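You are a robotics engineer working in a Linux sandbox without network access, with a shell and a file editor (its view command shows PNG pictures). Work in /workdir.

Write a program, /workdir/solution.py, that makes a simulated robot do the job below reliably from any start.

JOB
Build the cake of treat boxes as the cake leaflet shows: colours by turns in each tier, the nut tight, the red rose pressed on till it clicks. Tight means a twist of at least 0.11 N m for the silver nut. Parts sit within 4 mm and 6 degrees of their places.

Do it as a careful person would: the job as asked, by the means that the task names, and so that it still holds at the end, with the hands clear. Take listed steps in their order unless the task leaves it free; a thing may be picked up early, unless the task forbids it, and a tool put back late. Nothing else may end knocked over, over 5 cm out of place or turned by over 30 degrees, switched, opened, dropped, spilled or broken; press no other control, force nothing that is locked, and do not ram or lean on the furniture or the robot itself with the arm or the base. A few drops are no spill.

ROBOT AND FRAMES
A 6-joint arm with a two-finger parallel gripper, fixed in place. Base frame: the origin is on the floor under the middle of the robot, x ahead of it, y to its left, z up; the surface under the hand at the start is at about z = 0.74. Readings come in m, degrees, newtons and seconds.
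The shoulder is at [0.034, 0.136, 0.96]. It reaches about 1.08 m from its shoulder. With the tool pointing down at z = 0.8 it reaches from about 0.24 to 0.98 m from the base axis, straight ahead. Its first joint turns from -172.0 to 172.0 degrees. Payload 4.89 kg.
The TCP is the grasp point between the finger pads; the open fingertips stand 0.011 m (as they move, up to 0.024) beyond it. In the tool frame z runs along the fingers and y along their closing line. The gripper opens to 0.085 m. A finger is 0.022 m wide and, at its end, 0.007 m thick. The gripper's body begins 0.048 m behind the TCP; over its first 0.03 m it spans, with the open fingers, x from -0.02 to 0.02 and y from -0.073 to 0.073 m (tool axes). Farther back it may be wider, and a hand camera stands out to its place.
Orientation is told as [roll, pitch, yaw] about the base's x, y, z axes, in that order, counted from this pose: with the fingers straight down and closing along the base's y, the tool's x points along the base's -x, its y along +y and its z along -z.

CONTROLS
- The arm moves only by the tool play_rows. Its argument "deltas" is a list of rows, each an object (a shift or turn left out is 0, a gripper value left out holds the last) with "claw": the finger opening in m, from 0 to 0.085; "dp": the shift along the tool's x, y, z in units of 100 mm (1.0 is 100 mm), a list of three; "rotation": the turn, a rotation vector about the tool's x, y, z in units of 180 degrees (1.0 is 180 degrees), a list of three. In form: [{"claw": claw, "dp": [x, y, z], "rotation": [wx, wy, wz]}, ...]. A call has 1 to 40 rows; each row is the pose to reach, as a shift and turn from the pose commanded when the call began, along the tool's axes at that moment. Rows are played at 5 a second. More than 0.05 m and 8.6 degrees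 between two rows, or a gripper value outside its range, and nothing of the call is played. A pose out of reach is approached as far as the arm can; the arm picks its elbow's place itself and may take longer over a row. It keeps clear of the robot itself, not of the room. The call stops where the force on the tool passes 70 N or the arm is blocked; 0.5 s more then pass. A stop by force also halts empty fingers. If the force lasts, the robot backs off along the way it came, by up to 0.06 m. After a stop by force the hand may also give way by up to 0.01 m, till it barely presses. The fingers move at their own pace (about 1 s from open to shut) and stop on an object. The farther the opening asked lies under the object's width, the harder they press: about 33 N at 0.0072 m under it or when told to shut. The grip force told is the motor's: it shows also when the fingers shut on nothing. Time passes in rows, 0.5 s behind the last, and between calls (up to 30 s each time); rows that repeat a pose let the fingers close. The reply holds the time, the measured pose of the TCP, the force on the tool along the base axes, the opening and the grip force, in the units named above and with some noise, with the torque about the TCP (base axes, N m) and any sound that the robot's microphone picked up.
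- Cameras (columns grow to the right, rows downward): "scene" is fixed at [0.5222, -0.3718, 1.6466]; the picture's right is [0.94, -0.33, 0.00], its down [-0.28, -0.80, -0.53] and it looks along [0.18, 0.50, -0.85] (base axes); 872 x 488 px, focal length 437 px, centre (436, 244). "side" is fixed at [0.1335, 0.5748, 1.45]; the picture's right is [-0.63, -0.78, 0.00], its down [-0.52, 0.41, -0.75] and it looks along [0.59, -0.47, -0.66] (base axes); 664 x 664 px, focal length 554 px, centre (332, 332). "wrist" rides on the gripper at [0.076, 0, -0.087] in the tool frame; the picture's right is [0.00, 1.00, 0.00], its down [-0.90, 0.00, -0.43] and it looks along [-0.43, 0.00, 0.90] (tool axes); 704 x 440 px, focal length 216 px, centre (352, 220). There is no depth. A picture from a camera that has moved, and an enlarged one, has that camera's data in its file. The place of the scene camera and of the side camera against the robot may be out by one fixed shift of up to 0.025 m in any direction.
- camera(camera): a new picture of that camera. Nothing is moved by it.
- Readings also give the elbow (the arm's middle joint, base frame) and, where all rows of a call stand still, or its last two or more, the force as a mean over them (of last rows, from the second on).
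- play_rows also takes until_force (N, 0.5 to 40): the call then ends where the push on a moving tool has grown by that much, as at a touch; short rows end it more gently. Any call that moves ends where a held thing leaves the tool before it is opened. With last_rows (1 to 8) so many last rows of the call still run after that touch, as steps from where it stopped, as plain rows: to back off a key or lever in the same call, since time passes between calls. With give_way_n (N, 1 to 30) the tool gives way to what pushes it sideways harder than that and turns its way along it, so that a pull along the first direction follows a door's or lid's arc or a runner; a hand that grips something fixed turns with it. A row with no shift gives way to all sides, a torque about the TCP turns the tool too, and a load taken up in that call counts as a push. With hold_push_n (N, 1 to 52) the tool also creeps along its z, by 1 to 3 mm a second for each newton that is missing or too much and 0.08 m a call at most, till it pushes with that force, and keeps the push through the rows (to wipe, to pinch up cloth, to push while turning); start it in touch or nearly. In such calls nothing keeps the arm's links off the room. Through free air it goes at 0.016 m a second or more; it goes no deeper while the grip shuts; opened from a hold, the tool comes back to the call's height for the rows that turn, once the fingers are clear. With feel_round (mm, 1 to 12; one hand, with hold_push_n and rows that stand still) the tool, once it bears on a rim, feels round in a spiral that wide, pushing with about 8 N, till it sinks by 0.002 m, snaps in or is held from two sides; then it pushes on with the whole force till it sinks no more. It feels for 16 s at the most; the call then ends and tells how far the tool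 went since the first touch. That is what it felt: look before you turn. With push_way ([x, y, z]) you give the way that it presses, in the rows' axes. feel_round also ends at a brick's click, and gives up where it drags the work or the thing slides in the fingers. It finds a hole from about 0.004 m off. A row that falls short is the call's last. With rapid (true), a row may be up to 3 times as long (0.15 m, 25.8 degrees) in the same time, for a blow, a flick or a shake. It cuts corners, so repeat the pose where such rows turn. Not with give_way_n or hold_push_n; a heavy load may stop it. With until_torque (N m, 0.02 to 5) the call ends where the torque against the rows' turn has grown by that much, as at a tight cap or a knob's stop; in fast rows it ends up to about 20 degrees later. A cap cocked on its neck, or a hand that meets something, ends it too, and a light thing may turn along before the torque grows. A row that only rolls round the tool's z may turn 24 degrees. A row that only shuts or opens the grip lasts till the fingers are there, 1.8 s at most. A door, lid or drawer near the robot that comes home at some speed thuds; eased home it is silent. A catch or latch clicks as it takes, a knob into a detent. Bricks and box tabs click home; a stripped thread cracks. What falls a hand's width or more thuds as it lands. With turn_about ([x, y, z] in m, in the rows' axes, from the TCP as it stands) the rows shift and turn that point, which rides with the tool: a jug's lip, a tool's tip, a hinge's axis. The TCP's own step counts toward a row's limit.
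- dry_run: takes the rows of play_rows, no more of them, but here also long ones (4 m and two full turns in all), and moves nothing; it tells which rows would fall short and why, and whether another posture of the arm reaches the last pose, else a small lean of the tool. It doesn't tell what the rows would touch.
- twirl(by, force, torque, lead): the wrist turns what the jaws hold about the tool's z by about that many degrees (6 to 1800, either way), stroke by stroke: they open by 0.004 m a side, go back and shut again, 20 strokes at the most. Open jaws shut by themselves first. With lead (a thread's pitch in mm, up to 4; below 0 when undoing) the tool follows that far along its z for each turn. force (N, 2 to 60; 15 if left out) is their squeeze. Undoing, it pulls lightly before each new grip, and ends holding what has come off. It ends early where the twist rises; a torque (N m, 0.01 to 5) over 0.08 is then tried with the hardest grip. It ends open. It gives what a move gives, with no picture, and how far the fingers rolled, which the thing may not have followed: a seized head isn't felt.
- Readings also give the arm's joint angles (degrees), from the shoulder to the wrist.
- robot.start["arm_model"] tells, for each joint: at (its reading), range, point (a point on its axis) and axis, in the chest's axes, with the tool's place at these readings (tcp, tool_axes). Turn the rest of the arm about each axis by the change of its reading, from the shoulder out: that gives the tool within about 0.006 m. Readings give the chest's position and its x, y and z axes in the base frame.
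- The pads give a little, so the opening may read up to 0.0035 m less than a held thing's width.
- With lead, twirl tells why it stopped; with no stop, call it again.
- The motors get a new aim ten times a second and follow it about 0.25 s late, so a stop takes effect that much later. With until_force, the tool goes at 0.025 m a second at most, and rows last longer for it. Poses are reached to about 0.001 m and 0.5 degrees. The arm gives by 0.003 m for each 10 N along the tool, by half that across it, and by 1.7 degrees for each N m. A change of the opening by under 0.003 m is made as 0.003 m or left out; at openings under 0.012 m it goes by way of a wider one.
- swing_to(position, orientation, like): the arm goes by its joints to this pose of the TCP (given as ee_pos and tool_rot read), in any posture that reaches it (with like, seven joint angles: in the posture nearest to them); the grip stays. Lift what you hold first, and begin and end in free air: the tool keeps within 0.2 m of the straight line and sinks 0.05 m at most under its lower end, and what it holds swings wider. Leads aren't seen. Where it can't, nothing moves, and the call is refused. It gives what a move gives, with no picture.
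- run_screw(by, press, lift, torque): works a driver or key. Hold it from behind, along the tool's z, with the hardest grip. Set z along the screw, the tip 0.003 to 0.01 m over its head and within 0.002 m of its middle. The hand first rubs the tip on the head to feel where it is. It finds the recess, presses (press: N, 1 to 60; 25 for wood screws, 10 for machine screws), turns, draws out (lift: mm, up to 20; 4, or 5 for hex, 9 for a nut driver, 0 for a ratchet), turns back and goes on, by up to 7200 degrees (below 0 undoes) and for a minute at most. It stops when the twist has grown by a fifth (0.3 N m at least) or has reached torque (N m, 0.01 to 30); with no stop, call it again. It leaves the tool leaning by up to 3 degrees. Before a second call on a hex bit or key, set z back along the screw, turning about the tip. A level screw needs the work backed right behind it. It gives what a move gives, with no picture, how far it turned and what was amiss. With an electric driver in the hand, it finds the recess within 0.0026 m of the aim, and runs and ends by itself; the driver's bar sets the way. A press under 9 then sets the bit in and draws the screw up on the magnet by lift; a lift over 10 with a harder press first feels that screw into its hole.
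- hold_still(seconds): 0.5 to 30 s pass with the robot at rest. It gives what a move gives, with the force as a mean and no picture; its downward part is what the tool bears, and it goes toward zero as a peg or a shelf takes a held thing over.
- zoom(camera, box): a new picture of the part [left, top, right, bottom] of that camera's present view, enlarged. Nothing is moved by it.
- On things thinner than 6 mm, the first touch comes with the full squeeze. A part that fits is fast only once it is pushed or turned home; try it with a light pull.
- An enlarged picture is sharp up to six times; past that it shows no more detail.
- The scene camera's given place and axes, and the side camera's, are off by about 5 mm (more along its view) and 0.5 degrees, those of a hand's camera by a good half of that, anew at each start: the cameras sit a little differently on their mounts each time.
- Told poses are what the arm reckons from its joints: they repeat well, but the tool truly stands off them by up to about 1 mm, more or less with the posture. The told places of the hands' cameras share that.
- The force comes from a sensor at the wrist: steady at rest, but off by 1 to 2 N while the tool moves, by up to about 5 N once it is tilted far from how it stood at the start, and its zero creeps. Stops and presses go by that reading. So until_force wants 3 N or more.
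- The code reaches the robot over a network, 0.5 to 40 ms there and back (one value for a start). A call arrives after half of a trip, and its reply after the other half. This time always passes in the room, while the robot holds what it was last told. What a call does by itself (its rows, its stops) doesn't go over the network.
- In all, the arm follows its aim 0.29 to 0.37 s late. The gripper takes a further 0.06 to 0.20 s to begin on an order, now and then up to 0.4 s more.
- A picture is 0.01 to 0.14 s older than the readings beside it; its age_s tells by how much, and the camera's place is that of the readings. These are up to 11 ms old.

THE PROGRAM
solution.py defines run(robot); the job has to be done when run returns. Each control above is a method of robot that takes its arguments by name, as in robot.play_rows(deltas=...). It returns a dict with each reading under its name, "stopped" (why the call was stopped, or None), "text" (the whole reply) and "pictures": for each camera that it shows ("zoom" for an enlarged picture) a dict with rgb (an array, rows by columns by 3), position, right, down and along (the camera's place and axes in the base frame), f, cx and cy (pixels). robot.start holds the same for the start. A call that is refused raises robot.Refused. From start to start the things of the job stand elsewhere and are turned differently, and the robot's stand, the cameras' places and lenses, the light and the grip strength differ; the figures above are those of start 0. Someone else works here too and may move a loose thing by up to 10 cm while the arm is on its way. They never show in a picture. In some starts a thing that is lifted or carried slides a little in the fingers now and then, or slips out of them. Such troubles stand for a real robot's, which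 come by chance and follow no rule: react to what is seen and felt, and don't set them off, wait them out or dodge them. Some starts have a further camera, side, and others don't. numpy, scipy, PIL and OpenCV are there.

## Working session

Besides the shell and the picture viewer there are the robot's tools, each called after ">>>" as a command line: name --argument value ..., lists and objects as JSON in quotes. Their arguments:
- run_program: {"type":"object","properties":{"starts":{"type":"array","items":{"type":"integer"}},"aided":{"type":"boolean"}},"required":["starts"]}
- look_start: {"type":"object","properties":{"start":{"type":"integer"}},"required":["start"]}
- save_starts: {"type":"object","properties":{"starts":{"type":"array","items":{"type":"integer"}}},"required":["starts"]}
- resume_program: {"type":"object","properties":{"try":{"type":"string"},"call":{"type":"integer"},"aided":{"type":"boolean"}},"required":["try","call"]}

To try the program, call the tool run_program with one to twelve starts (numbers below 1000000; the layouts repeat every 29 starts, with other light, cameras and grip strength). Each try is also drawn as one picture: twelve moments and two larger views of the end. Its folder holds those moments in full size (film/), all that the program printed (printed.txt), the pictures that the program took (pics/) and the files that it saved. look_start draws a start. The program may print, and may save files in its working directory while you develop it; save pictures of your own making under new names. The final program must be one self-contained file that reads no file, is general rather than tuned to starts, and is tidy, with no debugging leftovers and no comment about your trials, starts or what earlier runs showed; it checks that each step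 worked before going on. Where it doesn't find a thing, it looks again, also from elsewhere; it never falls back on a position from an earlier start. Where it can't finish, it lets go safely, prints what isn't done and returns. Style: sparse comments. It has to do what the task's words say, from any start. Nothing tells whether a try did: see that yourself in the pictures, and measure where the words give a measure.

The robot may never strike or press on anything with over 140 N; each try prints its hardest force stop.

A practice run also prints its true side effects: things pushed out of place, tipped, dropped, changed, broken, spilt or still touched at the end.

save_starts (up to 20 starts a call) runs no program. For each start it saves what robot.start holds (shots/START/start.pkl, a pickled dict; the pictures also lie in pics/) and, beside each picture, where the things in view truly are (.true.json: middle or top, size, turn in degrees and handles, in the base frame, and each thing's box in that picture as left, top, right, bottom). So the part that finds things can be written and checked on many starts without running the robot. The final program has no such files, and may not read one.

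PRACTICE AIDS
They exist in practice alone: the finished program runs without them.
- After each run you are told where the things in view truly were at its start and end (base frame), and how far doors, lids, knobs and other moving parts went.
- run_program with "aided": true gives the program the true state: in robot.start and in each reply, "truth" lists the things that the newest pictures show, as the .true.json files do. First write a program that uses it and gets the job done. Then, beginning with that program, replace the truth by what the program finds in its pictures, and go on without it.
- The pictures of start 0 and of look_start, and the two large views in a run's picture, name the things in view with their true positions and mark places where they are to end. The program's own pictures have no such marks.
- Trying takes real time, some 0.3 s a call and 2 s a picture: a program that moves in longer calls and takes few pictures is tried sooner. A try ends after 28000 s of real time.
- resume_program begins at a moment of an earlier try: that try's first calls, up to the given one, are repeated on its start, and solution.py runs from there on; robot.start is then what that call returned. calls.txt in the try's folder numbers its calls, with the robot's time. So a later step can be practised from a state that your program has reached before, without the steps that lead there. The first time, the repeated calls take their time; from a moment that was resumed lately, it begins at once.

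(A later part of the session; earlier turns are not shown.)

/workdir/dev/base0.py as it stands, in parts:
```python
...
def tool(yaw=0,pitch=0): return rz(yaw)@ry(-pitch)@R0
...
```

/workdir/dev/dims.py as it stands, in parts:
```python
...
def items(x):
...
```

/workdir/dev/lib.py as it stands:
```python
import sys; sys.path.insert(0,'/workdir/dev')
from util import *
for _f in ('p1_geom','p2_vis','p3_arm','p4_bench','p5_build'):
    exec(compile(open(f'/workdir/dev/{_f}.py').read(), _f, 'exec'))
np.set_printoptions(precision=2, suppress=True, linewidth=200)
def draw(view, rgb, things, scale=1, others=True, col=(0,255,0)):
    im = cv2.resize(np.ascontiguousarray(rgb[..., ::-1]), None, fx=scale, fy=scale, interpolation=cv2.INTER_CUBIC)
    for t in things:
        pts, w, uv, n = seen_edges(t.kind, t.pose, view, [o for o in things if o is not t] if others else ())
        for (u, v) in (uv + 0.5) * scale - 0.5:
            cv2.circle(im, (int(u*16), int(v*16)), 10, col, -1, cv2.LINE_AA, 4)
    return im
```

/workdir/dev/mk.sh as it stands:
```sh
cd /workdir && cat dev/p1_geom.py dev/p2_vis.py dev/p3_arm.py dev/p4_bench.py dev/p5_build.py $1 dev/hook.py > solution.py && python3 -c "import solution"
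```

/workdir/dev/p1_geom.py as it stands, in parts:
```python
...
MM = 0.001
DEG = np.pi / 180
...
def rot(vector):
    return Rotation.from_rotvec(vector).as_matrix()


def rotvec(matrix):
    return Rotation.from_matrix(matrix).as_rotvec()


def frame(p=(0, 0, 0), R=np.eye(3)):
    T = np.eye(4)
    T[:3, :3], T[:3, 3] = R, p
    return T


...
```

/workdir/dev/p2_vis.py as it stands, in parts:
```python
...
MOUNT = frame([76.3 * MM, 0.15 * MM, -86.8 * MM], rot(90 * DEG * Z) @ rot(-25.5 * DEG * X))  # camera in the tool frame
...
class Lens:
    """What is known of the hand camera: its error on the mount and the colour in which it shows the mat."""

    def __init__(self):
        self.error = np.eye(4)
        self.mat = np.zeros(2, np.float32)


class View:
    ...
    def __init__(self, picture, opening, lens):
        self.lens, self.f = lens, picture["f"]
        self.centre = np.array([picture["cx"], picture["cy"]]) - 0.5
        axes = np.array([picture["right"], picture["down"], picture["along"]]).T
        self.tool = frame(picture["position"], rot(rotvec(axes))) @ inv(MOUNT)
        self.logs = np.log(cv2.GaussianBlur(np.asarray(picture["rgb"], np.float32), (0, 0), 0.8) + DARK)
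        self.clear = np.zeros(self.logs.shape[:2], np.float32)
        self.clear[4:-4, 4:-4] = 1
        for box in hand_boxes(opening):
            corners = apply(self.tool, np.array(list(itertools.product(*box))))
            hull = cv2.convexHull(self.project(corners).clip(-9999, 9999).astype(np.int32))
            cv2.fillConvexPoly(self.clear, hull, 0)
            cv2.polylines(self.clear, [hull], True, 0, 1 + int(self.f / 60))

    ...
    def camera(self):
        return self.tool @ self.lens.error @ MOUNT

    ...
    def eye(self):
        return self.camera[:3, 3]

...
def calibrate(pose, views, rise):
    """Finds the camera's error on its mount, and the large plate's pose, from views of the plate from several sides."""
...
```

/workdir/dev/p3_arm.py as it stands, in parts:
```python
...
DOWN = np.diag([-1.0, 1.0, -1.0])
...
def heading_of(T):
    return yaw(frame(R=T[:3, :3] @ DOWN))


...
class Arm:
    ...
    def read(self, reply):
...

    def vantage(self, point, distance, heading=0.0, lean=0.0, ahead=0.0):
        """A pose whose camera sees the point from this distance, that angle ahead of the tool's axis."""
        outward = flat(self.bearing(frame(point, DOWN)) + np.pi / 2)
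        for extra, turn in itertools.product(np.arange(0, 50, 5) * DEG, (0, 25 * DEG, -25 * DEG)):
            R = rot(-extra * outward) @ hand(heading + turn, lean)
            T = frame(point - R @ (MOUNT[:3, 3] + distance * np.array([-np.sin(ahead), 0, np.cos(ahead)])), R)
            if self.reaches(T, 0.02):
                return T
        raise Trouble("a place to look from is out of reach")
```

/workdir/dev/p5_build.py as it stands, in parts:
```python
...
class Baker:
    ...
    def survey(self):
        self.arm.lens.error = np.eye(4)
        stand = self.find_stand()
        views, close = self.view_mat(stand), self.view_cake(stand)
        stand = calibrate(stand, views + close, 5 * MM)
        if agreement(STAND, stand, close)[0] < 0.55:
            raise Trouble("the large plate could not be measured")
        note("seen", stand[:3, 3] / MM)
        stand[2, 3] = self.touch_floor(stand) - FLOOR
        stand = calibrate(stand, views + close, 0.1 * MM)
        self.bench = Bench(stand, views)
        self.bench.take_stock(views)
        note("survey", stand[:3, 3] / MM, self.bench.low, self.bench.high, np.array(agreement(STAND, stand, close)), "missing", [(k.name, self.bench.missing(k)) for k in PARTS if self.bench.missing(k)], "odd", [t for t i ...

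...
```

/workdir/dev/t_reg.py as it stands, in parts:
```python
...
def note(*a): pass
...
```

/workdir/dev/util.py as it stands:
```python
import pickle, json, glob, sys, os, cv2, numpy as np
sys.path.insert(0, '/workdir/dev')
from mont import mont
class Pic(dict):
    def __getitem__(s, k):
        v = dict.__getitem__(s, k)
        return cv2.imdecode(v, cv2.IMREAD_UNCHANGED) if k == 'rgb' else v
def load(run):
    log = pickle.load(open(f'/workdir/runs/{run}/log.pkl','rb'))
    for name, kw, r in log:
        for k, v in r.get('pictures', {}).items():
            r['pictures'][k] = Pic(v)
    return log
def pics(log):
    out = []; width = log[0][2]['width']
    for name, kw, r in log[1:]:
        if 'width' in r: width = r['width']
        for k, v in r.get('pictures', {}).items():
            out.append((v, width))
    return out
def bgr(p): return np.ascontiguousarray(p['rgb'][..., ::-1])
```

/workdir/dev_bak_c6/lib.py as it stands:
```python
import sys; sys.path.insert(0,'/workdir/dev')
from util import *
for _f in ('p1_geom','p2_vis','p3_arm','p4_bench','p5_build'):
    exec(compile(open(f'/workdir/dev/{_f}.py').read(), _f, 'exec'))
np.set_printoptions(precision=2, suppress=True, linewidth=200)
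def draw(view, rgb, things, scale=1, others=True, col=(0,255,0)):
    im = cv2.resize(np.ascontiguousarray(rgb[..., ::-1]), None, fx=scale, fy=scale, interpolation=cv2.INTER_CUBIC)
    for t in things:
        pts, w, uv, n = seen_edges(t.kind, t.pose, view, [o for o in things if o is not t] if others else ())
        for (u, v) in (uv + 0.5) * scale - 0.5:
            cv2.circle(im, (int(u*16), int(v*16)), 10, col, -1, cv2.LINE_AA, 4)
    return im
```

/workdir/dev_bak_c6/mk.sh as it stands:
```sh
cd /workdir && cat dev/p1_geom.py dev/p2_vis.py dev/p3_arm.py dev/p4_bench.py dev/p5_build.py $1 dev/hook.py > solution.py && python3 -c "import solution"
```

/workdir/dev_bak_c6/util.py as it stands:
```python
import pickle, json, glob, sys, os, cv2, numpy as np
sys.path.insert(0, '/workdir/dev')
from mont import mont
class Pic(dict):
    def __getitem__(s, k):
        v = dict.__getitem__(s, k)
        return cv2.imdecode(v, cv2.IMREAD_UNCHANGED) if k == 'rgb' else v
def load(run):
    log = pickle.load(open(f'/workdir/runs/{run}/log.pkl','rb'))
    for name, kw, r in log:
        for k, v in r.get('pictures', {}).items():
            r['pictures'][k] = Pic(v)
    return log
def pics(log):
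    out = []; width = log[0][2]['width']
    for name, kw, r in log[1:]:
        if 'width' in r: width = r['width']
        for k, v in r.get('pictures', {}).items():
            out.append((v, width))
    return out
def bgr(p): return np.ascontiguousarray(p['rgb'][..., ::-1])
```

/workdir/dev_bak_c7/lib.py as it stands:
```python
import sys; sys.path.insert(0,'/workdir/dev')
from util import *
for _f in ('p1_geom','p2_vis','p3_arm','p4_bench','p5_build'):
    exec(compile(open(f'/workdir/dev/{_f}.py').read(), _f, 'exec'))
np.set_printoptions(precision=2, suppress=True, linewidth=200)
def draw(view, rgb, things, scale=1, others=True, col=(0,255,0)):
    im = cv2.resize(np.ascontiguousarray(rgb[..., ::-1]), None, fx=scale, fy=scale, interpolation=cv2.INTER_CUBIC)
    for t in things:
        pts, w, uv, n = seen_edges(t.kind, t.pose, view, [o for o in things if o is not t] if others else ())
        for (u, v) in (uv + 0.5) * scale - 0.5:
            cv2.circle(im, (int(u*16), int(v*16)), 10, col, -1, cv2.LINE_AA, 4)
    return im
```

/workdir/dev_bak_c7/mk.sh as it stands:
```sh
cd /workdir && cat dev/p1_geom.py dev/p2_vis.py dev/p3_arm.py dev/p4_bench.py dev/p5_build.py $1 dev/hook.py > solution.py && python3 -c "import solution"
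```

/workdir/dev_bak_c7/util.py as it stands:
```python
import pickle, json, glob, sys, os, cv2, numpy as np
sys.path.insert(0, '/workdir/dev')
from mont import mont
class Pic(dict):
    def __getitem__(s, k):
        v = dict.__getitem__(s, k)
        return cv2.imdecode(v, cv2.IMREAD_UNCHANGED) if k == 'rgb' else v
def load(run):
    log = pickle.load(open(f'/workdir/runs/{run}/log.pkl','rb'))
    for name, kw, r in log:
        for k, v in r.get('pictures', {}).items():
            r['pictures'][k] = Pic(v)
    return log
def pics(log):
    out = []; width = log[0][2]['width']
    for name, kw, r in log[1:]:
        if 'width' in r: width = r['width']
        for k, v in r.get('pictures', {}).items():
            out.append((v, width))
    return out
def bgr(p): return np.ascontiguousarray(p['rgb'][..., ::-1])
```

```bash
cd /workdir && export OMP_NUM_THREADS=1 OPENBLAS_NUM_THREADS=1 && cat > dev/t_137d.py <<'EOF'
exec(open('/workdir/dev/lib.py').read())
def told(r): return frame(r['ee_pos'],Rotation.from_euler('xyz',r['tool_rot'],degrees=True).as_matrix()@DOWN)
def camof(p): return frame(p['position'],rot(rotvec(np.array([p['right'],p['down'],p['along']]).T)))
def errs(run,show=False):
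    log=load(run); prev=told(log[0][2]); out=[]
    for i,(n,kw,r) in enumerate(log[1:],1):
        if 'ee_pos' in r: prev=told(r)
        if n in('zoom','camera'):
            p=list(r['pictures'].values())[0]; tool=camof(p)@inv(MOUNT); d=inv(prev)@tool
            out.append(np.r_[(tool-prev)[:3,3]/MM,rotvec(tool[:3,:3]@prev[:3,:3].T)/DEG,d[:3,3]/MM,rotvec(d[:3,:3])/DEG])
            if show and i<70: print(i,'ee_pos' in r,'%.0f'%(heading_of(prev)/DEG),out[-1])
    out=np.array(out); print(run,'base',out[:,:6].mean(0),out[:,:6].std(0),'tool',out[:,6:].mean(0),out[:,6:].std(0))
errs('041_start137',True)
for s in (163,193,185,190,143,191,125,124,152): errs('041_start%d'%s)
EOF
python3 dev/t_137d.py; python3 - <<'EOF'
import pickle
st=pickle.load(open('/workdir/shots/137/start.pkl','rb'))
print([k for k in st]); print(st['text'][:1500])
print({k:v for k,v in st['pictures']['wrist'].items() if k!='rgb'})
EOF
```

```text
2 False 0 [-2.19  0.56 -1.28 -0.02 -0.04 -0.03  2.19  0.56  1.28  0.02 -0.04  0.03]
4 False 0 [-1.88  0.01 -1.38 -0.06 -0.01 -0.02  1.88  0.01  1.38  0.06 -0.01  0.02]
6 False 0 [-2.13  0.35 -1.51 -0.01 -0.02 -0.02  2.12  0.35  1.51  0.01 -0.02  0.02]
8 False -0 [-1.85  0.31 -1.37 -0.01 -0.07 -0.03  1.86  0.3   1.37  0.01 -0.07  0.03]
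10 False 0 [-2.4   0.2  -1.18 -0.03  0.03 -0.01  2.4   0.2   1.18  0.03  0.03  0.01]
12 False -0 [-1.73  0.25 -1.46 -0.05  0.02 -0.04  1.73  0.25  1.45  0.05  0.02  0.04]
14 False 0 [-2.13  0.09 -1.32 -0.08 -0.01 -0.03  2.13  0.1   1.32  0.08 -0.01  0.03]
16 False -80 [-0.73  1.96 -1.91 -0.04 -0.05  0.02  2.47 -0.38  1.33 -0.04 -0.05 -0.  ]
18 False 80 [-0.16 -1.3  -1.63 -0.04 -0.09 -0.01  1.69 -0.07  1.24  0.09  0.02 -0.02]
24 False 58 [-0.81 -1.53 -1.39 -0.05 -0.06 -0.04  1.72 -0.11  1.39  0.07  0.02  0.04]
26 False -20 [-1.12  0.8  -1.84 -0.1  -0.   -0.05  1.98  0.37  1.12  0.1  -0.03  0.  ]
30 False -20 [-1.4   0.92 -2.17 -0.11 -0.04 -0.08  2.39  0.37  1.28  0.11 -0.07  0.04]
32 False -10 [-1.28  0.4  -1.95 -0.1  -0.05 -0.01  2.03  0.15  1.22  0.09 -0.07 -0.03]
33 False -10 [-1.28  0.4  -1.95 -0.1  -0.05 -0.01  2.03  0.15  1.22  0.09 -0.07 -0.03]
41 False -80 [-0.56  1.89 -1.82 -0.04 -0.02 -0.06  2.36 -0.23  1.26  0.   -0.05  0.06]
43 False 80 [ 0.01 -1.37 -2.   -0.06 -0.07 -0.05  1.82 -0.26  1.58  0.09  0.05  0.03]
45 False -9 [-1.84  0.48 -1.17 -0.09 -0.03 -0.07  1.9   0.19  1.16  0.08 -0.05  0.07]
47 False -9 [-1.96  0.47 -1.76 -0.08  0.01 -0.03  2.    0.15  1.77  0.08 -0.    0.03]
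51 False -9 [-1.79  0.63 -1.01 -0.1  -0.   -0.05  1.87  0.34  1.    0.09 -0.02  0.05]
53 False -135 [ 1.47  2.07 -1.62 -0.01 -0.07 -0.02  2.51 -0.41  1.61 -0.05  0.04  0.02]
57 False -135 [ 1.65  1.93 -1.51 -0.06 -0.04 -0.03  2.53 -0.18  1.52 -0.07 -0.01  0.03]
59 False -135 [ 1.6   1.68 -1.57 -0.06 -0.03 -0.06  2.33 -0.06  1.54 -0.06 -0.02  0.06]
63 False -135 [ 1.51  2.21 -1.52 -0.07 -0.07 -0.06  2.65 -0.48  1.5  -0.1  -0.    0.06]
65 False -135 [ 1.27  1.96 -1.48 -0.08 -0.03 -0.06  2.27 -0.49  1.51 -0.08 -0.03  0.06]
69 False -135 [ 1.47  1.97 -1.21 -0.09 -0.04 -0.04  2.43 -0.36  1.22 -0.09 -0.04  0.04]
041_start137 base [-0.71  0.82 -1.46 -0.06 -0.04 -0.02] [1.52 1.   0.24 0.03 0.03 0.03] tool [ 2.13 -0.    1.38  0.02 -0.01  0.02] [0.27 0.34 0.17 0.07 0.04 0.03]
041_start163 base [ 0.65 -0.06 -0.55 -0.09 -0.03 -0.05] [0.21 0.21 0.18 0.03 0.03 0.03] tool [-0.13 -0.3   0.56  0.04  0.01  0.05] [0.47 0.42 0.18 0.07 0.07 0.03]
041_start193 base [-0.31 -0.53 -0.51 -0.   -0.03 -0.01] [0.18 0.18 0.14 0.03 0.03 0.03] tool [ 0.24 -0.3   0.5   0.01 -0.    0.01] [0.35 0.42 0.15 0.04 0.04 0.03]
041_start185 base [ 0.06  0.72 -0.63  0.04  0.02  0.03] [0.16 0.17 0.15 0.03 0.03 0.03] tool [ 0.02  0.17  0.63 -0.02  0.02 -0.03] [0.54 0.5  0.15 0.04 0.04 0.03]
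041_start190 base [ 0.06 -0.64 -0.48 -0.09  0.07  0.01] [0.18 0.19 0.17 0.03 0.03 0.03] tool [ 0.06 -0.31  0.47  0.03  0.03 -0.01] [0.45 0.44 0.17 0.09 0.08 0.03]
041_start143 base [ 0.2  -0.28 -0.54  0.03  0.13 -0.01] [0.17 0.22 0.2  0.03 0.03 0.03] tool [-0.03 -0.21  0.54  0.01  0.05  0.01] [0.29 0.26 0.21 0.09 0.1  0.03]
041_start191 base [-0.32 -0.14 -0.43  0.06 -0.07 -0.04] [0.2  0.22 0.17 0.03 0.03 0.03] tool [ 0.13 -0.19  0.42 -0.   -0.01  0.04] [0.29 0.29 0.18 0.07 0.08 0.03]
041_start125 base [ 0.36  0.62 -0.61  0.04 -0.01 -0.05] [0.22 0.22 0.16 0.03 0.03 0.03] tool [-0.15 -0.04  0.62 -0.    0.    0.05] [0.53 0.55 0.16 0.04 0.04 0.03]
041_start124 base [-0.35 -0.45 -0.5   0.    0.07  0.01] [0.18 0.17 0.16 0.03 0.03 0.03] tool [ 0.23 -0.22  0.48 -0.    0.03 -0.01] [0.4  0.38 0.16 0.05 0.06 0.03]
041_start152 base [-0.61  0.26 -0.57 -0.03  0.03  0.01] [0.19 0.17 0.14 0.03 0.03 0.03] tool [ 0.31 -0.04  0.55  0.02  0.02 -0.01] [0.46 0.46 0.16 0.04 0.04 0.03]
['stopped', 'text', 'clock', 'ee_pos', 'tool_rot', 'contact_force', 'moment', 'width', 'gripper_force', 'joint angles', 'elbow', 'chest position', 'chest axes', 'pictures', 'arm_model']
clock: 0.0
ee_pos: [0.506, 0.3466, 1.0427]
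tool_rot: [0.1, 0.1, 0.1]
contact_force: [0.0, 0.0, 0.0]
moment: [0.0, 0.0, 0.0]
width: 0.0852
gripper_force: 0.1
joint angles: [24.1, 9.3, 0.0, 94.7, 103.9, 89.9, 24.0]
elbow: [0.1199, 0.034, 1.379]
chest position: [0.0001, -0.0002, 0.9599]
chest axes: [[1.0, 0.0004, 0.0], [-0.0004, 1.0, 0.0], [0.0, 0.0, 1.0]]
{'position': array([0.4276, 0.3467, 1.1283]), 'right': array([-1.2e-03,  1.0e+00,  6.0e-04]), 'down': array([9.031e-01, 9.000e-04, 4.294e-01]), 'along': array([ 0.4294,  0.001 , -0.9031]), 'f': 215.8, 'cx': 352.0, 'cy': 220.0, 'age_s': 0.078}
```

```bash
cd /workdir && export OMP_NUM_THREADS=1 OPENBLAS_NUM_THREADS=1 && cat > dev/t_137e.py <<'EOF'
exec(open('/workdir/dev/lib.py').read())
def told(r): return frame(r['ee_pos'],Rotation.from_euler('xyz',r['tool_rot'],degrees=True).as_matrix()@DOWN)
def camof(p): return frame(p['position'],rot(rotvec(np.array([p['right'],p['down'],p['along']]).T)))
out=[]
for d in glob.glob('/workdir/shots/*'):
    k=int(d.split('/')[-1]); st=pickle.load(open(d+'/start.pkl','rb'))
    e=inv(told(st))@camof(st['pictures']['wrist'])@inv(MOUNT)
    out.append([k,*(e[:3,3]/MM),*(rotvec(e[:3,:3])/DEG)])
out=np.array(out); print(len(out),np.median(out[:,1:],0),out[:,1:].std(0))
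print(out[np.argsort(-norm(out[:,1:4]-np.median(out[:,1:4],0),axis=1))[:10]])
runs={}
for f in sorted(glob.glob('/workdir/runs/0[1-9]*_start*/log.pkl')): runs[int(f.split('start')[1].split('/')[0])]=f.split('/')[-2]
res=[]
for k,run in sorted(runs.items()):
    log=load(run); prev=told(log[0][2]); A=[];b=[]
    for i,(n,kw,r) in enumerate(log[1:],1):
        if 'ee_pos' in r: prev=told(r)
        if n in('zoom','camera'):
            p=list(r['pictures'].values())[0]; tool=camof(p)@inv(MOUNT)
            A.append(np.c_[prev[:3,:3],np.eye(3)]); b.append((tool-prev)[:3,3]/MM)
    if len(A)<30: continue
    x=np.linalg.lstsq(np.vstack(A),np.concatenate(b),rcond=None)[0]
    x9=np.linalg.lstsq(np.vstack(A[:9])[:,[0,1,3,4,5]],np.concatenate(b[:9]),rcond=None)[0]
    res.append([k,*x,(np.vstack(A)@x-np.concatenate(b)).std(),*x9[:2]])
res=np.array(res); print(len(res),np.median(res[:,1:],0),res[res[:,0]!=137,1:].std(0)); print(res[np.argsort(-norm(res[:,1:3]-np.median(res[:,1:3],0),axis=1))[:8]])
EOF
python3 dev/t_137e.py
```

```text
110 [ 0.04 -0.18  0.54  0.01  0.01  0.01] [0.55 0.49 0.31 0.06 0.06 0.06]
[[123.    -0.87  -0.71   3.14   0.02  -0.05  -0.05]
 [137.     2.2    0.09   1.3    0.07  -0.03   0.03]
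 [178.     1.69   0.14   0.87  -0.06   0.03   0.02]
 [ 11.    -0.5    0.73   0.2   -0.11   0.    -0.01]
 [ 13.     0.8    0.58   0.69  -0.09   0.06   0.03]
 [179.    -0.06  -1.21   0.63   0.09   0.02  -0.06]
 [139.    -0.92  -0.45   0.39  -0.02  -0.08   0.1 ]
 [183.    -0.89  -0.47   0.65   0.08  -0.09   0.07]
 [129.    -0.88  -0.37   0.28   0.01  -0.12   0.06]
 [145.    -0.27  -1.08   0.33  -0.01   0.02   0.09]]
76 [ 0.04 -0.15  0.13 -0.04  0.03 -0.43  0.16  0.02 -0.13] [0.02 0.06 0.13 0.43 0.46 0.15 0.01 0.08 0.11]
[[137.     2.05  -0.17   1.22   0.06   0.41  -0.17   0.16   1.79  -0.22]
 [ 42.     0.03   0.01   0.07  -0.42  -0.43  -0.52   0.16  -0.05   0.06]
 [ 46.     0.05  -0.3    0.2    0.43   0.68  -0.31   0.2    0.05  -0.31]
 [  5.     0.06  -0.02   0.34  -0.71   0.04  -0.3    0.16  -0.1    0.09]
 [ 26.     0.06  -0.27   0.3   -0.29   0.38  -0.25   0.16   0.13  -0.16]
 [ 68.     0.02  -0.03   0.12   0.66   0.33  -0.53   0.16   0.01  -0.03]
 [ 19.     0.03  -0.03  -0.03   0.     0.65  -0.66   0.16   0.13   0.07]
 [ 32.     0.12  -0.06   0.26  -0.06  -0.38  -0.18   0.15   0.08  -0.11]]
```

```bash
cd /workdir && export OMP_NUM_THREADS=1 OPENBLAS_NUM_THREADS=1 && python3 - <<'EOF'
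p='dev/p2_vis.py'; s=open(p).read()
s=s.replace('''    """What is known of the hand camera: its error on the mount and the colour in which it shows the mat."""

    def __init__(self):
        self.error = np.eye(4)
        self.mat = np.zeros(2, np.float32)
''','''    """What is known of the hand camera."""

    def __init__(self):
        self.mount = MOUNT  # where the pictures' data put it in the tool frame
        self.error = np.eye(4)  # how it truly stands off MOUNT
        self.mat = np.zeros(2, np.float32)  # the chroma with which it shows the mat
''')
s=s.replace('''rot(rotvec(axes))) @ inv(MOUNT)''','''rot(rotvec(axes))) @ inv(lens.mount)''')
open(p,'w').write(s)
p='dev/p3_arm.py'; s=open(p).read()
s=s.replace('''    def vantage(self, point''','''    def find_mount(self, views):
        """Tells the camera's place on the tool from the readings' bias, by the latest views from several sides."""
        biases, axes = np.array(self.biases[-len(views):]), np.array([view.tool[:3, :3] for view in views])
        shift = np.linalg.lstsq(np.vstack([np.c_[R, X, Y] for R in axes]), biases[:, :3].ravel(), rcond=None)[0][:3]
        note("mount", shift / MM)
        biases[:, :3] -= axes @ shift
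        self.biases, self.pose = list(biases), self.pose @ frame(-shift)
        self.lens.mount = frame(shift) @ self.lens.mount
        for view in views:
            view.tool = view.tool @ frame(-shift)

    def vantage(self, point''')
open(p,'w').write(s)
p='dev/p5_build.py'; s=open(p).read()
s=s.replace('''        stand = calibrate(stand, views + close, 5 * MM)
''','''        self.arm.find_mount(views + close)
        stand = calibrate(stand, views + close, 5 * MM)
''')
open(p,'w').write(s)
EOF
cat > dev/t_137f.py <<'EOF'
exec(open('/workdir/dev/lib.py').read())
def told(r): return frame(r['ee_pos'],Rotation.from_euler('xyz',r['tool_rot'],degrees=True).as_matrix()@DOWN)
def camof(p): return frame(p['position'],rot(rotvec(np.array([p['right'],p['down'],p['along']]).T)))
runs={}
for f in sorted(glob.glob('/workdir/runs/0[1-9]*_start*/log.pkl')): runs[int(f.split('start')[1].split('/')[0])]=f.split('/')[-2]
res=[];data={}
for k,run in sorted(runs.items()):
    log=load(run); prev=told(log[0][2]); A=[];b=[]
    for i,(n,kw,r) in enumerate(log[1:],1):
        if 'ee_pos' in r: prev=told(r)
        if n in('zoom','camera'):
            p=list(r['pictures'].values())[0]; tool=camof(p)@inv(MOUNT)
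            A.append(prev[:3,:3]); b.append((tool-prev)[:3,3]/MM)
    if len(A)<30: continue
    data[k]=(np.array(A),np.array(b))
pickle.dump(data,open('/workdir/dev/mounts.pkl','wb'))
for z in (0,-0.43):
  res=[]
  for k,(A,b) in data.items():
    x=np.linalg.lstsq(np.vstack([np.c_[R,np.eye(3)] for R in A]),b.ravel(),rcond=None)[0]
    x8=np.linalg.lstsq(np.vstack([np.c_[R,X,Y] for R in A[1:9]]),(b[1:9]-z*Z).ravel(),rcond=None)[0]
    res.append([k,*(x8[:3]-x[:3]),*(b-A@x8[:3]).std(0),*b.std(0)])
  res=np.array(res); print(z,res[:,1:].mean(0),res[:,1:].std(0),np.abs(res[:,1:]).max(0))
EOF
python3 dev/t_137f.py
```

```text
0 [0.06 0.01 0.42 0.18 0.18 0.17 0.2  0.19 0.17] [0.09 0.09 0.16 0.02 0.02 0.02 0.15 0.1  0.02] [0.25 0.29 0.75 0.26 0.28 0.26 1.52 1.   0.26]
-0.43 [-0.01  0.01 -0.    0.17  0.17  0.16  0.2   0.19  0.17] [0.09 0.08 0.16 0.02 0.02 0.02 0.15 0.1  0.02] [0.19 0.29 0.34 0.25 0.24 0.26 1.52 1.   0.26]
```

```bash
cd /workdir && sh dev/mk.sh && python3 -c "import ast;ast.parse(open('solution.py').read())"
```

```text
(no output)
```

>>> run_program --starts '[137,123,178,135,177,192,144,120,150,141]'

```text
start 137: the program ran to its end; ended at 1396 s after 604 calls; force stops 0; side effects: none; picture: runs/042_start137/film.png
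truly, at the start (base frame, m): cake column middle [0.463, 0.131, 0.771], turned -32.0 degrees; small cake plate middle [0.695, -0.246, 0.775], turned -174.0 degrees; large blue wedge box middle [0.746, 0.196, 0.777], turned -85.0 degrees; large pink wedge box middle [0.624, 0.191, 0.777], turned 171.0 degrees; large blue wedge box middle [0.52, 0.193, 0.777], turned -177.0 degrees; large pink wedge box middle [0.728, 0.284, 0.777], turned 176.0 degrees; large blue wedge box middle [0.624, 0.286, 0.777], turned -170.0 degrees; large pink wedge box middle [0.484, 0.314, 0.777], turned -60.0 degrees; large blue wedge box middle [0.783, 0.393, 0.777], turned -148.0 degrees; large pink wedge box middle [0.624, 0.377, 0.777], turned -177.0 degrees; small green wedge box middle [0.59, -0.134, 0.772], turned -173.0 degrees; small cream wedge box middle [0.531, -0.206, 0.772], turned -104.0 degrees; small green wedge box middle [0.59, -0.311, 0.772], turned -177.0 degrees; small cream wedge box middle [0.453, -0.092, 0.772], turned 171.0 degrees; small green wedge box middle [0.446, -0.205, 0.772], turned 105.0 degrees; small cream wedge box middle [0.454, -0.293, 0.772], turned 168.0 degrees
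truly, at the end (base frame, m): cake column middle [0.646, 0.03, 0.797], turned -19.0 degrees; small cake plate middle [0.647, 0.031, 0.844], turned -150.0 degrees; large blue wedge box middle [0.647, 0.076, 0.803], turned 89.0 degrees; large pink wedge box middle [0.68, 0.062, 0.803], turned 45.0 degrees; large blue wedge box middle [0.601, 0.03, 0.803], turned 180.0 degrees; large pink wedge box middle [0.614, 0.062, 0.803], turned 135.0 degrees; large blue wedge box middle [0.646, -0.016, 0.803], turned -90.0 degrees; large pink wedge box middle [0.614, -0.003, 0.803], turned -135.0 degrees; large blue wedge box middle [0.693, 0.029, 0.803], turned 0.0 degrees; large pink wedge box middle [0.679, -0.004, 0.803], turned -46.0 degrees; small green wedge box middle [0.674, 0.046, 0.844], turned 30.0 degrees; small cream wedge box middle [0.62, 0.016, 0.844], turned -150.0 degrees; small green wedge box middle [0.647, -0.001, 0.844], turned -91.0 degrees; small cream wedge box middle [0.647, 0.062, 0.844], turned 90.0 degrees; small green wedge box middle [0.621, 0.046, 0.844], turned 150.0 degrees; small cream wedge box middle [0.674, 0.015, 0.844], turned -31.0 degrees

start 123: the program ran to its end; ended at 902 s after 391 calls; force stops 0; side effects: none; picture: runs/042_start123/film.png
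truly, at the start (base frame, m): cake column middle [0.478, 0.119, 0.761], turned -54.0 degrees; small cake plate middle [0.778, -0.218, 0.775], turned 148.0 degrees; large blue wedge box middle [0.778, 0.193, 0.777], turned -173.0 degrees; large pink wedge box middle [0.674, 0.191, 0.777], turned 171.0 degrees; large blue wedge box middle [0.499, 0.208, 0.777], turned 6.0 degrees; large pink wedge box middle [0.778, 0.283, 0.777], turned 176.0 degrees; large blue wedge box middle [0.674, 0.285, 0.777], turned -170.0 degrees; large pink wedge box middle [0.517, 0.303, 0.777], turned 105.0 degrees; large blue wedge box middle [0.778, 0.375, 0.777], turned 171.0 degrees; large pink wedge box middle [0.674, 0.376, 0.777], turned -177.0 degrees; small green wedge box middle [0.616, -0.163, 0.772], turned -178.0 degrees; small cream wedge box middle [0.657, -0.242, 0.772], turned 103.0 degrees; small green wedge box middle [0.61, -0.345, 0.772], turned 15.0 degrees; small cream wedge box middle [0.555, -0.135, 0.772], turned 176.0 degrees; small green wedge box middle [0.536, -0.245, 0.772], turned 138.0 degrees; small cream wedge box middle [0.533, -0.328, 0.772], turned 84.0 degrees
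truly, at the end (base frame, m): cake column middle [0.697, 0.03, 0.797], turned -39.0 degrees; small cake plate middle [0.697, 0.03, 0.844], turned 159.0 degrees; large blue wedge box middle [0.697, 0.076, 0.803], turned 90.0 degrees; large pink wedge box middle [0.664, 0.063, 0.803], turned 135.0 degrees; large blue wedge box middle [0.651, 0.03, 0.803], turned -180.0 degrees; large pink wedge box middle [0.73, 0.063, 0.803], turned 45.0 degrees; large blue wedge box middle [0.697, -0.017, 0.803], turned -90.0 degrees; large pink wedge box middle [0.665, -0.003, 0.803], turned -135.0 degrees; large blue wedge box middle [0.744, 0.03, 0.803], turned 0.0 degrees; large pink wedge box middle [0.73, -0.003, 0.803], turned -45.0 degrees; small green wedge box middle [0.724, 0.045, 0.844], turned 30.0 degrees; small cream wedge box middle [0.669, 0.014, 0.844], turned -150.0 degrees; small green wedge box middle [0.697, -0.002, 0.844], turned -90.0 degrees; small cream wedge box middle [0.697, 0.062, 0.844], turned 89.0 degrees; small green wedge box middle [0.67, 0.046, 0.844], turned 150.0 degrees; small cream wedge box middle [0.724, 0.014, 0.844], turned -31.0 degrees

start 178: the program ran to its end; ended at 870 s after 393 calls; force stops 0; side effects: none; picture: runs/042_start178/film.png
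truly, at the start (base frame, m): cake column middle [0.544, 0.142, 0.771], turned -90.0 degrees; small cake plate middle [0.753, -0.152, 0.775], turned -153.0 degrees; large blue wedge box middle [0.778, 0.243, 0.777], turned -173.0 degrees; large pink wedge box middle [0.614, 0.225, 0.777], turned -160.0 degrees; large blue wedge box middle [0.504, 0.215, 0.777], turned 31.0 degrees; large pink wedge box middle [0.778, 0.334, 0.777], turned 176.0 degrees; large blue wedge box middle [0.674, 0.336, 0.777], turned -170.0 degrees; large pink wedge box middle [0.508, 0.386, 0.777], turned -68.0 degrees; large blue wedge box middle [0.802, 0.43, 0.777], turned 84.0 degrees; large pink wedge box middle [0.647, 0.432, 0.777], turned 149.0 degrees; small green wedge box middle [0.637, -0.094, 0.772], turned 6.0 degrees; small cream wedge box middle [0.64, -0.173, 0.772], turned 171.0 degrees; small green wedge box middle [0.671, -0.276, 0.772], turned 66.0 degrees; small cream wedge box middle [0.549, -0.076, 0.772], turned 20.0 degrees; small green wedge box middle [0.488, -0.191, 0.772], turned 63.0 degrees; small cream wedge box middle [0.499, -0.265, 0.772], turned 120.0 degrees
truly, at the end (base frame, m): cake column middle [0.697, 0.08, 0.797], turned -90.0 degrees; small cake plate middle [0.697, 0.08, 0.844], turned -134.0 degrees; large blue wedge box middle [0.697, 0.126, 0.803], turned 90.0 degrees; large pink wedge box middle [0.729, 0.113, 0.803], turned 45.0 degrees; large blue wedge box middle [0.651, 0.08, 0.803], turned 180.0 degrees; large pink wedge box middle [0.665, 0.112, 0.803], turned 135.0 degrees; large blue wedge box middle [0.696, 0.034, 0.803], turned -91.0 degrees; large pink wedge box middle [0.664, 0.047, 0.803], turned -136.0 degrees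; large blue wedge box middle [0.743, 0.08, 0.803], turned 1.0 degrees; large pink wedge box middle [0.729, 0.047, 0.803], turned -47.0 degrees; small green wedge box middle [0.723, 0.095, 0.844], turned 30.0 degrees; small cream wedge box middle [0.67, 0.065, 0.844], turned -150.0 degrees; small green wedge box middle [0.696, 0.049, 0.844], turned -90.0 degrees; small cream wedge box middle [0.696, 0.111, 0.844], turned 90.0 degrees; small green wedge box middle [0.669, 0.095, 0.844], turned 149.0 degrees; small cream wedge box middle [0.723, 0.065, 0.844], turned -30.0 degrees

start 135: the program ran to its end; ended at 875 s after 387 calls; force stops 0; side effects: none; picture: runs/042_start135/film.png
truly, at the start (base frame, m): cake column middle [0.49, 0.231, 0.771], turned 172.0 degrees; small cake plate middle [0.722, -0.137, 0.775], turned 101.0 degrees; large blue wedge box middle [0.728, 0.293, 0.777], turned -173.0 degrees; large pink wedge box middle [0.624, 0.291, 0.777], turned 171.0 degrees; large blue wedge box middle [0.458, 0.332, 0.777], turned -34.0 degrees; large pink wedge box middle [0.728, 0.384, 0.777], turned 176.0 degrees; large blue wedge box middle [0.624, 0.386, 0.777], turned -170.0 degrees; large pink wedge box middle [0.471, 0.447, 0.777], turned -145.0 degrees; large blue wedge box middle [0.775, 0.479, 0.777], turned -133.0 degrees; large pink wedge box middle [0.624, 0.477, 0.777], turned -177.0 degrees; small green wedge box middle [0.639, -0.007, 0.772], turned 157.0 degrees; small cream wedge box middle [0.59, -0.123, 0.772], turned 171.0 degrees; small green wedge box middle [0.613, -0.215, 0.772], turned -168.0 degrees; small cream wedge box middle [0.541, -0.035, 0.772], turned 51.0 degrees; small green wedge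 box middle [0.448, -0.104, 0.772], turned 113.0 degrees; small cream wedge box middle [0.466, -0.191, 0.772], turned -133.0 degrees
truly, at the end (base frame, m): cake column middle [0.647, 0.13, 0.797], turned 166.0 degrees; small cake plate middle [0.648, 0.13, 0.844], turned 117.0 degrees; large blue wedge box middle [0.647, 0.176, 0.803], turned 90.0 degrees; large pink wedge box middle [0.679, 0.163, 0.803], turned 45.0 degrees; large blue wedge box middle [0.601, 0.13, 0.803], turned 180.0 degrees; large pink wedge box middle [0.615, 0.162, 0.803], turned 134.0 degrees; large blue wedge box middle [0.647, 0.085, 0.803], turned -90.0 degrees; large pink wedge box middle [0.615, 0.098, 0.803], turned -135.0 degrees; large blue wedge box middle [0.694, 0.131, 0.803], turned 0.0 degrees; large pink wedge box middle [0.679, 0.098, 0.803], turned -45.0 degrees; small green wedge box middle [0.674, 0.147, 0.844], turned 30.0 degrees; small cream wedge box middle [0.674, 0.115, 0.844], turned -30.0 degrees; small green wedge box middle [0.647, 0.099, 0.844], turned -91.0 degrees; small cream wedge box middle [0.647, 0.161, 0.844], turned 90.0 degrees; small green wedge box middle [0.621, 0.146, 0.844], turned 150.0 degrees; small cream wedge box middle [0.622, 0.115, 0.844], turned -150.0 degrees

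start 177: the program ran to its end; ended at 903 s after 392 calls; force stops 0; side effects: none; picture: runs/042_start177/film.png
truly, at the start (base frame, m): cake column middle [0.457, 0.164, 0.771], turned 131.0 degrees; small cake plate middle [0.717, -0.112, 0.775], turned 60.0 degrees; large blue wedge box middle [0.728, 0.243, 0.777], turned -173.0 degrees; large pink wedge box middle [0.624, 0.241, 0.777], turned 171.0 degrees; large blue wedge box middle [0.52, 0.242, 0.777], turned -177.0 degrees; large pink wedge box middle [0.786, 0.334, 0.777], turned 90.0 degrees; large blue wedge box middle [0.624, 0.335, 0.777], turned -170.0 degrees; large pink wedge box middle [0.468, 0.367, 0.777], turned -59.0 degrees; large blue wedge box middle [0.765, 0.43, 0.777], turned 163.0 degrees; large pink wedge box middle [0.624, 0.426, 0.777], turned -177.0 degrees; small green wedge box middle [0.578, -0.093, 0.772], turned -114.0 degrees; small cream wedge box middle [0.59, -0.174, 0.772], turned 171.0 degrees; small green wedge box middle [0.608, -0.269, 0.772], turned 26.0 degrees; small cream wedge box middle [0.46, -0.08, 0.772], turned -93.0 degrees; small green wedge box middle [0.491, -0.168, 0.772], turned 123.0 degrees; small cream wedge box middle [0.517, -0.266, 0.772], turned -51.0 degrees
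truly, at the end (base frame, m): cake column middle [0.647, 0.08, 0.797], turned 60.0 degrees; small cake plate middle [0.647, 0.08, 0.844], turned 71.0 degrees; large blue wedge box middle [0.647, 0.126, 0.803], turned 89.0 degrees; large pink wedge box middle [0.68, 0.113, 0.803], turned 45.0 degrees; large blue wedge box middle [0.601, 0.08, 0.803], turned 180.0 degrees; large pink wedge box middle [0.615, 0.047, 0.803], turned -135.0 degrees; large blue wedge box middle [0.647, 0.034, 0.803], turned -90.0 degrees; large pink wedge box middle [0.614, 0.113, 0.803], turned 135.0 degrees; large blue wedge box middle [0.694, 0.08, 0.803], turned 1.0 degrees; large pink wedge box middle [0.678, 0.048, 0.803], turned -45.0 degrees; small green wedge box middle [0.674, 0.095, 0.844], turned 30.0 degrees; small cream wedge box middle [0.62, 0.064, 0.844], turned -150.0 degrees; small green wedge box middle [0.647, 0.049, 0.844], turned -91.0 degrees; small cream wedge box middle [0.647, 0.111, 0.844], turned 90.0 degrees; small green wedge box middle [0.62, 0.095, 0.844], turned 150.0 degrees; small cream wedge box middle [0.674, 0.065, 0.844], turned -31.0 degrees

start 192: the program ran to its end; ended at 868 s after 384 calls; force stops 0; side effects: none; picture: runs/042_start192/film.png
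truly, at the start (base frame, m): cake column middle [0.495, 0.151, 0.771], turned 74.0 degrees; small cake plate middle [0.79, -0.201, 0.775], turned 71.0 degrees; large blue wedge box middle [0.778, 0.243, 0.777], turned -173.0 degrees; large pink wedge box middle [0.674, 0.241, 0.777], turned 171.0 degrees; large blue wedge box middle [0.546, 0.253, 0.777], turned -23.0 degrees; large pink wedge box middle [0.778, 0.333, 0.777], turned 176.0 degrees; large blue wedge box middle [0.674, 0.335, 0.777], turned -170.0 degrees; large pink wedge box middle [0.555, 0.377, 0.777], turned -128.0 degrees; large blue wedge box middle [0.778, 0.425, 0.777], turned 171.0 degrees; large pink wedge box middle [0.681, 0.424, 0.777], turned -95.0 degrees; small green wedge box middle [0.64, -0.085, 0.772], turned -173.0 degrees; small cream wedge box middle [0.64, -0.174, 0.772], turned 171.0 degrees; small green wedge box middle [0.64, -0.261, 0.772], turned -177.0 degrees; small cream wedge box middle [0.518, -0.07, 0.772], turned -4.0 degrees; small green wedge box middle [0.513, -0.174, 0.772], turned -58.0 degrees; small cream wedge box middle [0.497, -0.258, 0.772], turned -126.0 degrees
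truly, at the end (base frame, m): cake column middle [0.697, 0.08, 0.797], turned 70.0 degrees; small cake plate middle [0.697, 0.08, 0.844], turned 99.0 degrees; large blue wedge box middle [0.697, 0.126, 0.803], turned 90.0 degrees; large pink wedge box middle [0.73, 0.112, 0.803], turned 45.0 degrees; large blue wedge box middle [0.651, 0.08, 0.803], turned 180.0 degrees; large pink wedge box middle [0.664, 0.113, 0.803], turned 135.0 degrees; large blue wedge box middle [0.697, 0.034, 0.803], turned -90.0 degrees; large pink wedge box middle [0.664, 0.047, 0.803], turned -135.0 degrees; large blue wedge box middle [0.743, 0.08, 0.803], turned 0.0 degrees; large pink wedge box middle [0.729, 0.047, 0.803], turned -45.0 degrees; small green wedge box middle [0.724, 0.095, 0.844], turned 31.0 degrees; small cream wedge box middle [0.67, 0.064, 0.844], turned -150.0 degrees; small green wedge box middle [0.697, 0.049, 0.844], turned -90.0 degrees; small cream wedge box middle [0.697, 0.11, 0.844], turned 89.0 degrees; small green wedge box middle [0.671, 0.096, 0.844], turned 149.0 degrees; small cream wedge box middle [0.724, 0.064, 0.844], turned -30.0 degrees

start 144: the program ran to its end; ended at 857 s after 378 calls; force stops 0; side effects: none; picture: runs/042_start144/film.png
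truly, at the start (base frame, m): cake column middle [0.538, 0.041, 0.771], turned -172.0 degrees; small cake plate middle [0.815, -0.277, 0.775], turned -97.0 degrees; large blue wedge box middle [0.828, 0.143, 0.777], turned -173.0 degrees; large pink wedge box middle [0.724, 0.141, 0.777], turned 171.0 degrees; large blue wedge box middle [0.62, 0.142, 0.777], turned -177.0 degrees; large pink wedge box middle [0.828, 0.233, 0.777], turned 176.0 degrees; large blue wedge box middle [0.724, 0.235, 0.777], turned -170.0 degrees; large pink wedge box middle [0.57, 0.241, 0.777], turned -136.0 degrees; large blue wedge box middle [0.842, 0.343, 0.777], turned -179.0 degrees; large pink wedge box middle [0.748, 0.323, 0.777], turned 12.0 degrees; small green wedge box middle [0.69, -0.185, 0.772], turned -173.0 degrees; small cream wedge box middle [0.697, -0.285, 0.772], turned 167.0 degrees; small green wedge box middle [0.69, -0.361, 0.772], turned -177.0 degrees; small cream wedge box middle [0.524, -0.166, 0.769], turned -119.0 degrees; small green wedge box middle [0.549, -0.281, 0.772], turned 97.0 degrees; small cream wedge box middle [0.6, -0.386, 0.772], turned -160.0 degrees
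truly, at the end (base frame, m): cake column middle [0.747, -0.019, 0.797], turned -172.0 degrees; small cake plate middle [0.747, -0.02, 0.844], turned -84.0 degrees; large blue wedge box middle [0.746, 0.026, 0.803], turned 90.0 degrees; large pink wedge box middle [0.78, 0.013, 0.803], turned 45.0 degrees; large blue wedge box middle [0.701, -0.02, 0.803], turned -180.0 degrees; large pink wedge box middle [0.714, 0.012, 0.803], turned 135.0 degrees; large blue wedge box middle [0.747, -0.066, 0.803], turned -90.0 degrees; large pink wedge box middle [0.715, -0.052, 0.803], turned -135.0 degrees; large blue wedge box middle [0.793, -0.019, 0.803], turned 0.0 degrees; large pink wedge box middle [0.779, -0.052, 0.803], turned -45.0 degrees; small green wedge box middle [0.774, -0.004, 0.844], turned 30.0 degrees; small cream wedge box middle [0.747, 0.011, 0.844], turned 90.0 degrees; small green wedge box middle [0.746, -0.05, 0.844], turned -90.0 degrees; small cream wedge box middle [0.774, -0.036, 0.844], turned -32.0 degrees; small green wedge box middle [0.721, -0.005, 0.844], turned 149.0 degrees; small cream wedge box middle [0.72, -0.035, 0.844], turned -150.0 degrees

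start 120: the program ran to its end; ended at 865 s after 383 calls; force stops 0; side effects: none; picture: runs/042_start120/film.png
truly, at the start (base frame, m): cake column middle [0.544, 0.142, 0.771], turned -90.0 degrees; small cake plate middle [0.753, -0.152, 0.775], turned -154.0 degrees; large blue wedge box middle [0.778, 0.243, 0.777], turned -173.0 degrees; large pink wedge box middle [0.614, 0.225, 0.777], turned -160.0 degrees; large blue wedge box middle [0.504, 0.215, 0.777], turned 31.0 degrees; large pink wedge box middle [0.778, 0.333, 0.777], turned 176.0 degrees; large blue wedge box middle [0.674, 0.335, 0.777], turned -170.0 degrees; large pink wedge box middle [0.508, 0.386, 0.777], turned -68.0 degrees; large blue wedge box middle [0.802, 0.43, 0.777], turned 84.0 degrees; large pink wedge box middle [0.647, 0.432, 0.777], turned 148.0 degrees; small green wedge box middle [0.637, -0.094, 0.772], turned 6.0 degrees; small cream wedge box middle [0.64, -0.174, 0.772], turned 171.0 degrees; small green wedge box middle [0.671, -0.276, 0.772], turned 66.0 degrees; small cream wedge box middle [0.549, -0.076, 0.772], turned 20.0 degrees; small green wedge box middle [0.488, -0.191, 0.772], turned 63.0 degrees; small cream wedge box middle [0.499, -0.265, 0.772], turned 120.0 degrees
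truly, at the end (base frame, m): cake column middle [0.696, 0.08, 0.797], turned -93.0 degrees; small cake plate middle [0.697, 0.079, 0.844], turned -128.0 degrees; large blue wedge box middle [0.697, 0.125, 0.803], turned 90.0 degrees; large pink wedge box middle [0.73, 0.112, 0.803], turned 45.0 degrees; large blue wedge box middle [0.651, 0.079, 0.803], turned 180.0 degrees; large pink wedge box middle [0.664, 0.112, 0.803], turned 135.0 degrees; large blue wedge box middle [0.697, 0.033, 0.803], turned -90.0 degrees; large pink wedge box middle [0.665, 0.047, 0.803], turned -135.0 degrees; large blue wedge box middle [0.744, 0.08, 0.803], turned 1.0 degrees; large pink wedge box middle [0.729, 0.048, 0.803], turned -45.0 degrees; small green wedge box middle [0.724, 0.095, 0.844], turned 30.0 degrees; small cream wedge box middle [0.669, 0.065, 0.844], turned -150.0 degrees; small green wedge box middle [0.696, 0.049, 0.844], turned -90.0 degrees; small cream wedge box middle [0.696, 0.111, 0.844], turned 90.0 degrees; small green wedge box middle [0.669, 0.096, 0.844], turned 149.0 degrees; small cream wedge box middle [0.723, 0.064, 0.844], turned -30.0 degrees

start 150: the program ran to its end; ended at 909 s after 414 calls; force stops 0; side effects: none; picture: runs/042_start150/film.png
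truly, at the start (base frame, m): cake column middle [0.653, 0.1, 0.771], turned 178.0 degrees; small cake plate middle [0.854, -0.152, 0.775], turned -90.0 degrees; large blue wedge box middle [0.934, 0.18, 0.777], turned 90.0 degrees; large pink wedge box middle [0.774, 0.191, 0.777], turned 171.0 degrees; large blue wedge box middle [0.67, 0.193, 0.777], turned -177.0 degrees; large pink wedge box middle [0.878, 0.284, 0.777], turned 176.0 degrees; large blue wedge box middle [0.774, 0.286, 0.777], turned -170.0 degrees; large pink wedge box middle [0.611, 0.287, 0.777], turned -161.0 degrees; large blue wedge box middle [0.907, 0.378, 0.777], turned -63.0 degrees; large pink wedge box middle [0.689, 0.386, 0.777], turned -20.0 degrees; small green wedge box middle [0.74, -0.134, 0.772], turned -173.0 degrees; small cream wedge box middle [0.77, -0.267, 0.772], turned 171.0 degrees; small green wedge box middle [0.839, -0.298, 0.772], turned 146.0 degrees; small cream wedge box middle [0.655, -0.135, 0.772], turned 176.0 degrees; small green wedge box middle [0.631, -0.22, 0.772], turned 145.0 degrees; small cream wedge box middle [0.635, -0.31, 0.772], turned -157.0 degrees
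truly, at the end (base frame, m): cake column middle [0.797, 0.031, 0.797], turned 178.0 degrees; small cake plate middle [0.797, 0.03, 0.844], turned -83.0 degrees; large blue wedge box middle [0.797, -0.015, 0.803], turned -90.0 degrees; large pink wedge box middle [0.83, 0.063, 0.803], turned 45.0 degrees; large blue wedge box middle [0.797, 0.076, 0.803], turned 90.0 degrees; large pink wedge box middle [0.764, 0.063, 0.803], turned 135.0 degrees; large blue wedge box middle [0.751, 0.03, 0.803], turned 180.0 degrees; large pink wedge box middle [0.765, -0.002, 0.803], turned -135.0 degrees; large blue wedge box middle [0.843, 0.031, 0.803], turned 1.0 degrees; large pink wedge box middle [0.829, -0.002, 0.803], turned -45.0 degrees; small green wedge box middle [0.824, 0.045, 0.844], turned 30.0 degrees; small cream wedge box middle [0.824, 0.015, 0.844], turned -31.0 degrees; small green wedge box middle [0.798, -0.001, 0.844], turned -90.0 degrees; small cream wedge box middle [0.796, 0.061, 0.844], turned 90.0 degrees; small green wedge box middle [0.77, 0.045, 0.844], turned 150.0 degrees; small cream wedge box middle [0.771, 0.015, 0.844], turned -150.0 degrees

start 141: the program ran to its end; ended at 912 s after 406 calls; force stops 0; side effects: none; picture: runs/042_start141/film.png
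truly, at the start (base frame, m): cake column middle [0.682, 0.177, 0.771], turned -59.0 degrees; small cake plate middle [0.883, -0.195, 0.775], turned -119.0 degrees; large blue wedge box middle [0.878, 0.243, 0.777], turned -173.0 degrees; large pink wedge box middle [0.774, 0.241, 0.777], turned 171.0 degrees; large blue wedge box middle [0.67, 0.243, 0.777], turned -177.0 degrees; large pink wedge box middle [0.878, 0.334, 0.777], turned 176.0 degrees; large blue wedge box middle [0.774, 0.336, 0.777], turned -170.0 degrees; large pink wedge box middle [0.628, 0.385, 0.777], turned -117.0 degrees; large blue wedge box middle [0.903, 0.436, 0.777], turned 74.0 degrees; large pink wedge box middle [0.796, 0.444, 0.777], turned -171.0 degrees; small green wedge box middle [0.74, -0.084, 0.772], turned -173.0 degrees; small cream wedge box middle [0.761, -0.181, 0.772], turned -7.0 degrees; small green wedge box middle [0.757, -0.291, 0.772], turned 131.0 degrees; small cream wedge box middle [0.642, -0.151, 0.772], turned -85.0 degrees; small green wedge box middle [0.589, -0.232, 0.772], turned -21.0 degrees; small cream wedge box middle [0.658, -0.252, 0.772], turned -19.0 degrees
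truly, at the end (base frame, m): cake column middle [0.797, 0.08, 0.797], turned -79.0 degrees; small cake plate middle [0.797, 0.081, 0.844], turned -95.0 degrees; large blue wedge box middle [0.798, 0.127, 0.803], turned 89.0 degrees; large pink wedge box middle [0.83, 0.113, 0.803], turned 45.0 degrees; large blue wedge box middle [0.751, 0.08, 0.803], turned -180.0 degrees; large pink wedge box middle [0.764, 0.047, 0.803], turned -134.0 degrees; large blue wedge box middle [0.797, 0.034, 0.803], turned -90.0 degrees; large pink wedge box middle [0.765, 0.112, 0.803], turned 135.0 degrees; large blue wedge box middle [0.843, 0.08, 0.803], turned 0.0 degrees; large pink wedge box middle [0.83, 0.048, 0.803], turned -45.0 degrees; small green wedge box middle [0.823, 0.096, 0.844], turned 30.0 degrees; small cream wedge box middle [0.77, 0.065, 0.844], turned -149.0 degrees; small green wedge box middle [0.797, 0.05, 0.844], turned -90.0 degrees; small cream wedge box middle [0.797, 0.111, 0.844], turned 90.0 degrees; small green wedge box middle [0.77, 0.096, 0.844], turned 149.0 degrees; small cream wedge box middle [0.823, 0.064, 0.844], turned -29.0 degrees
```

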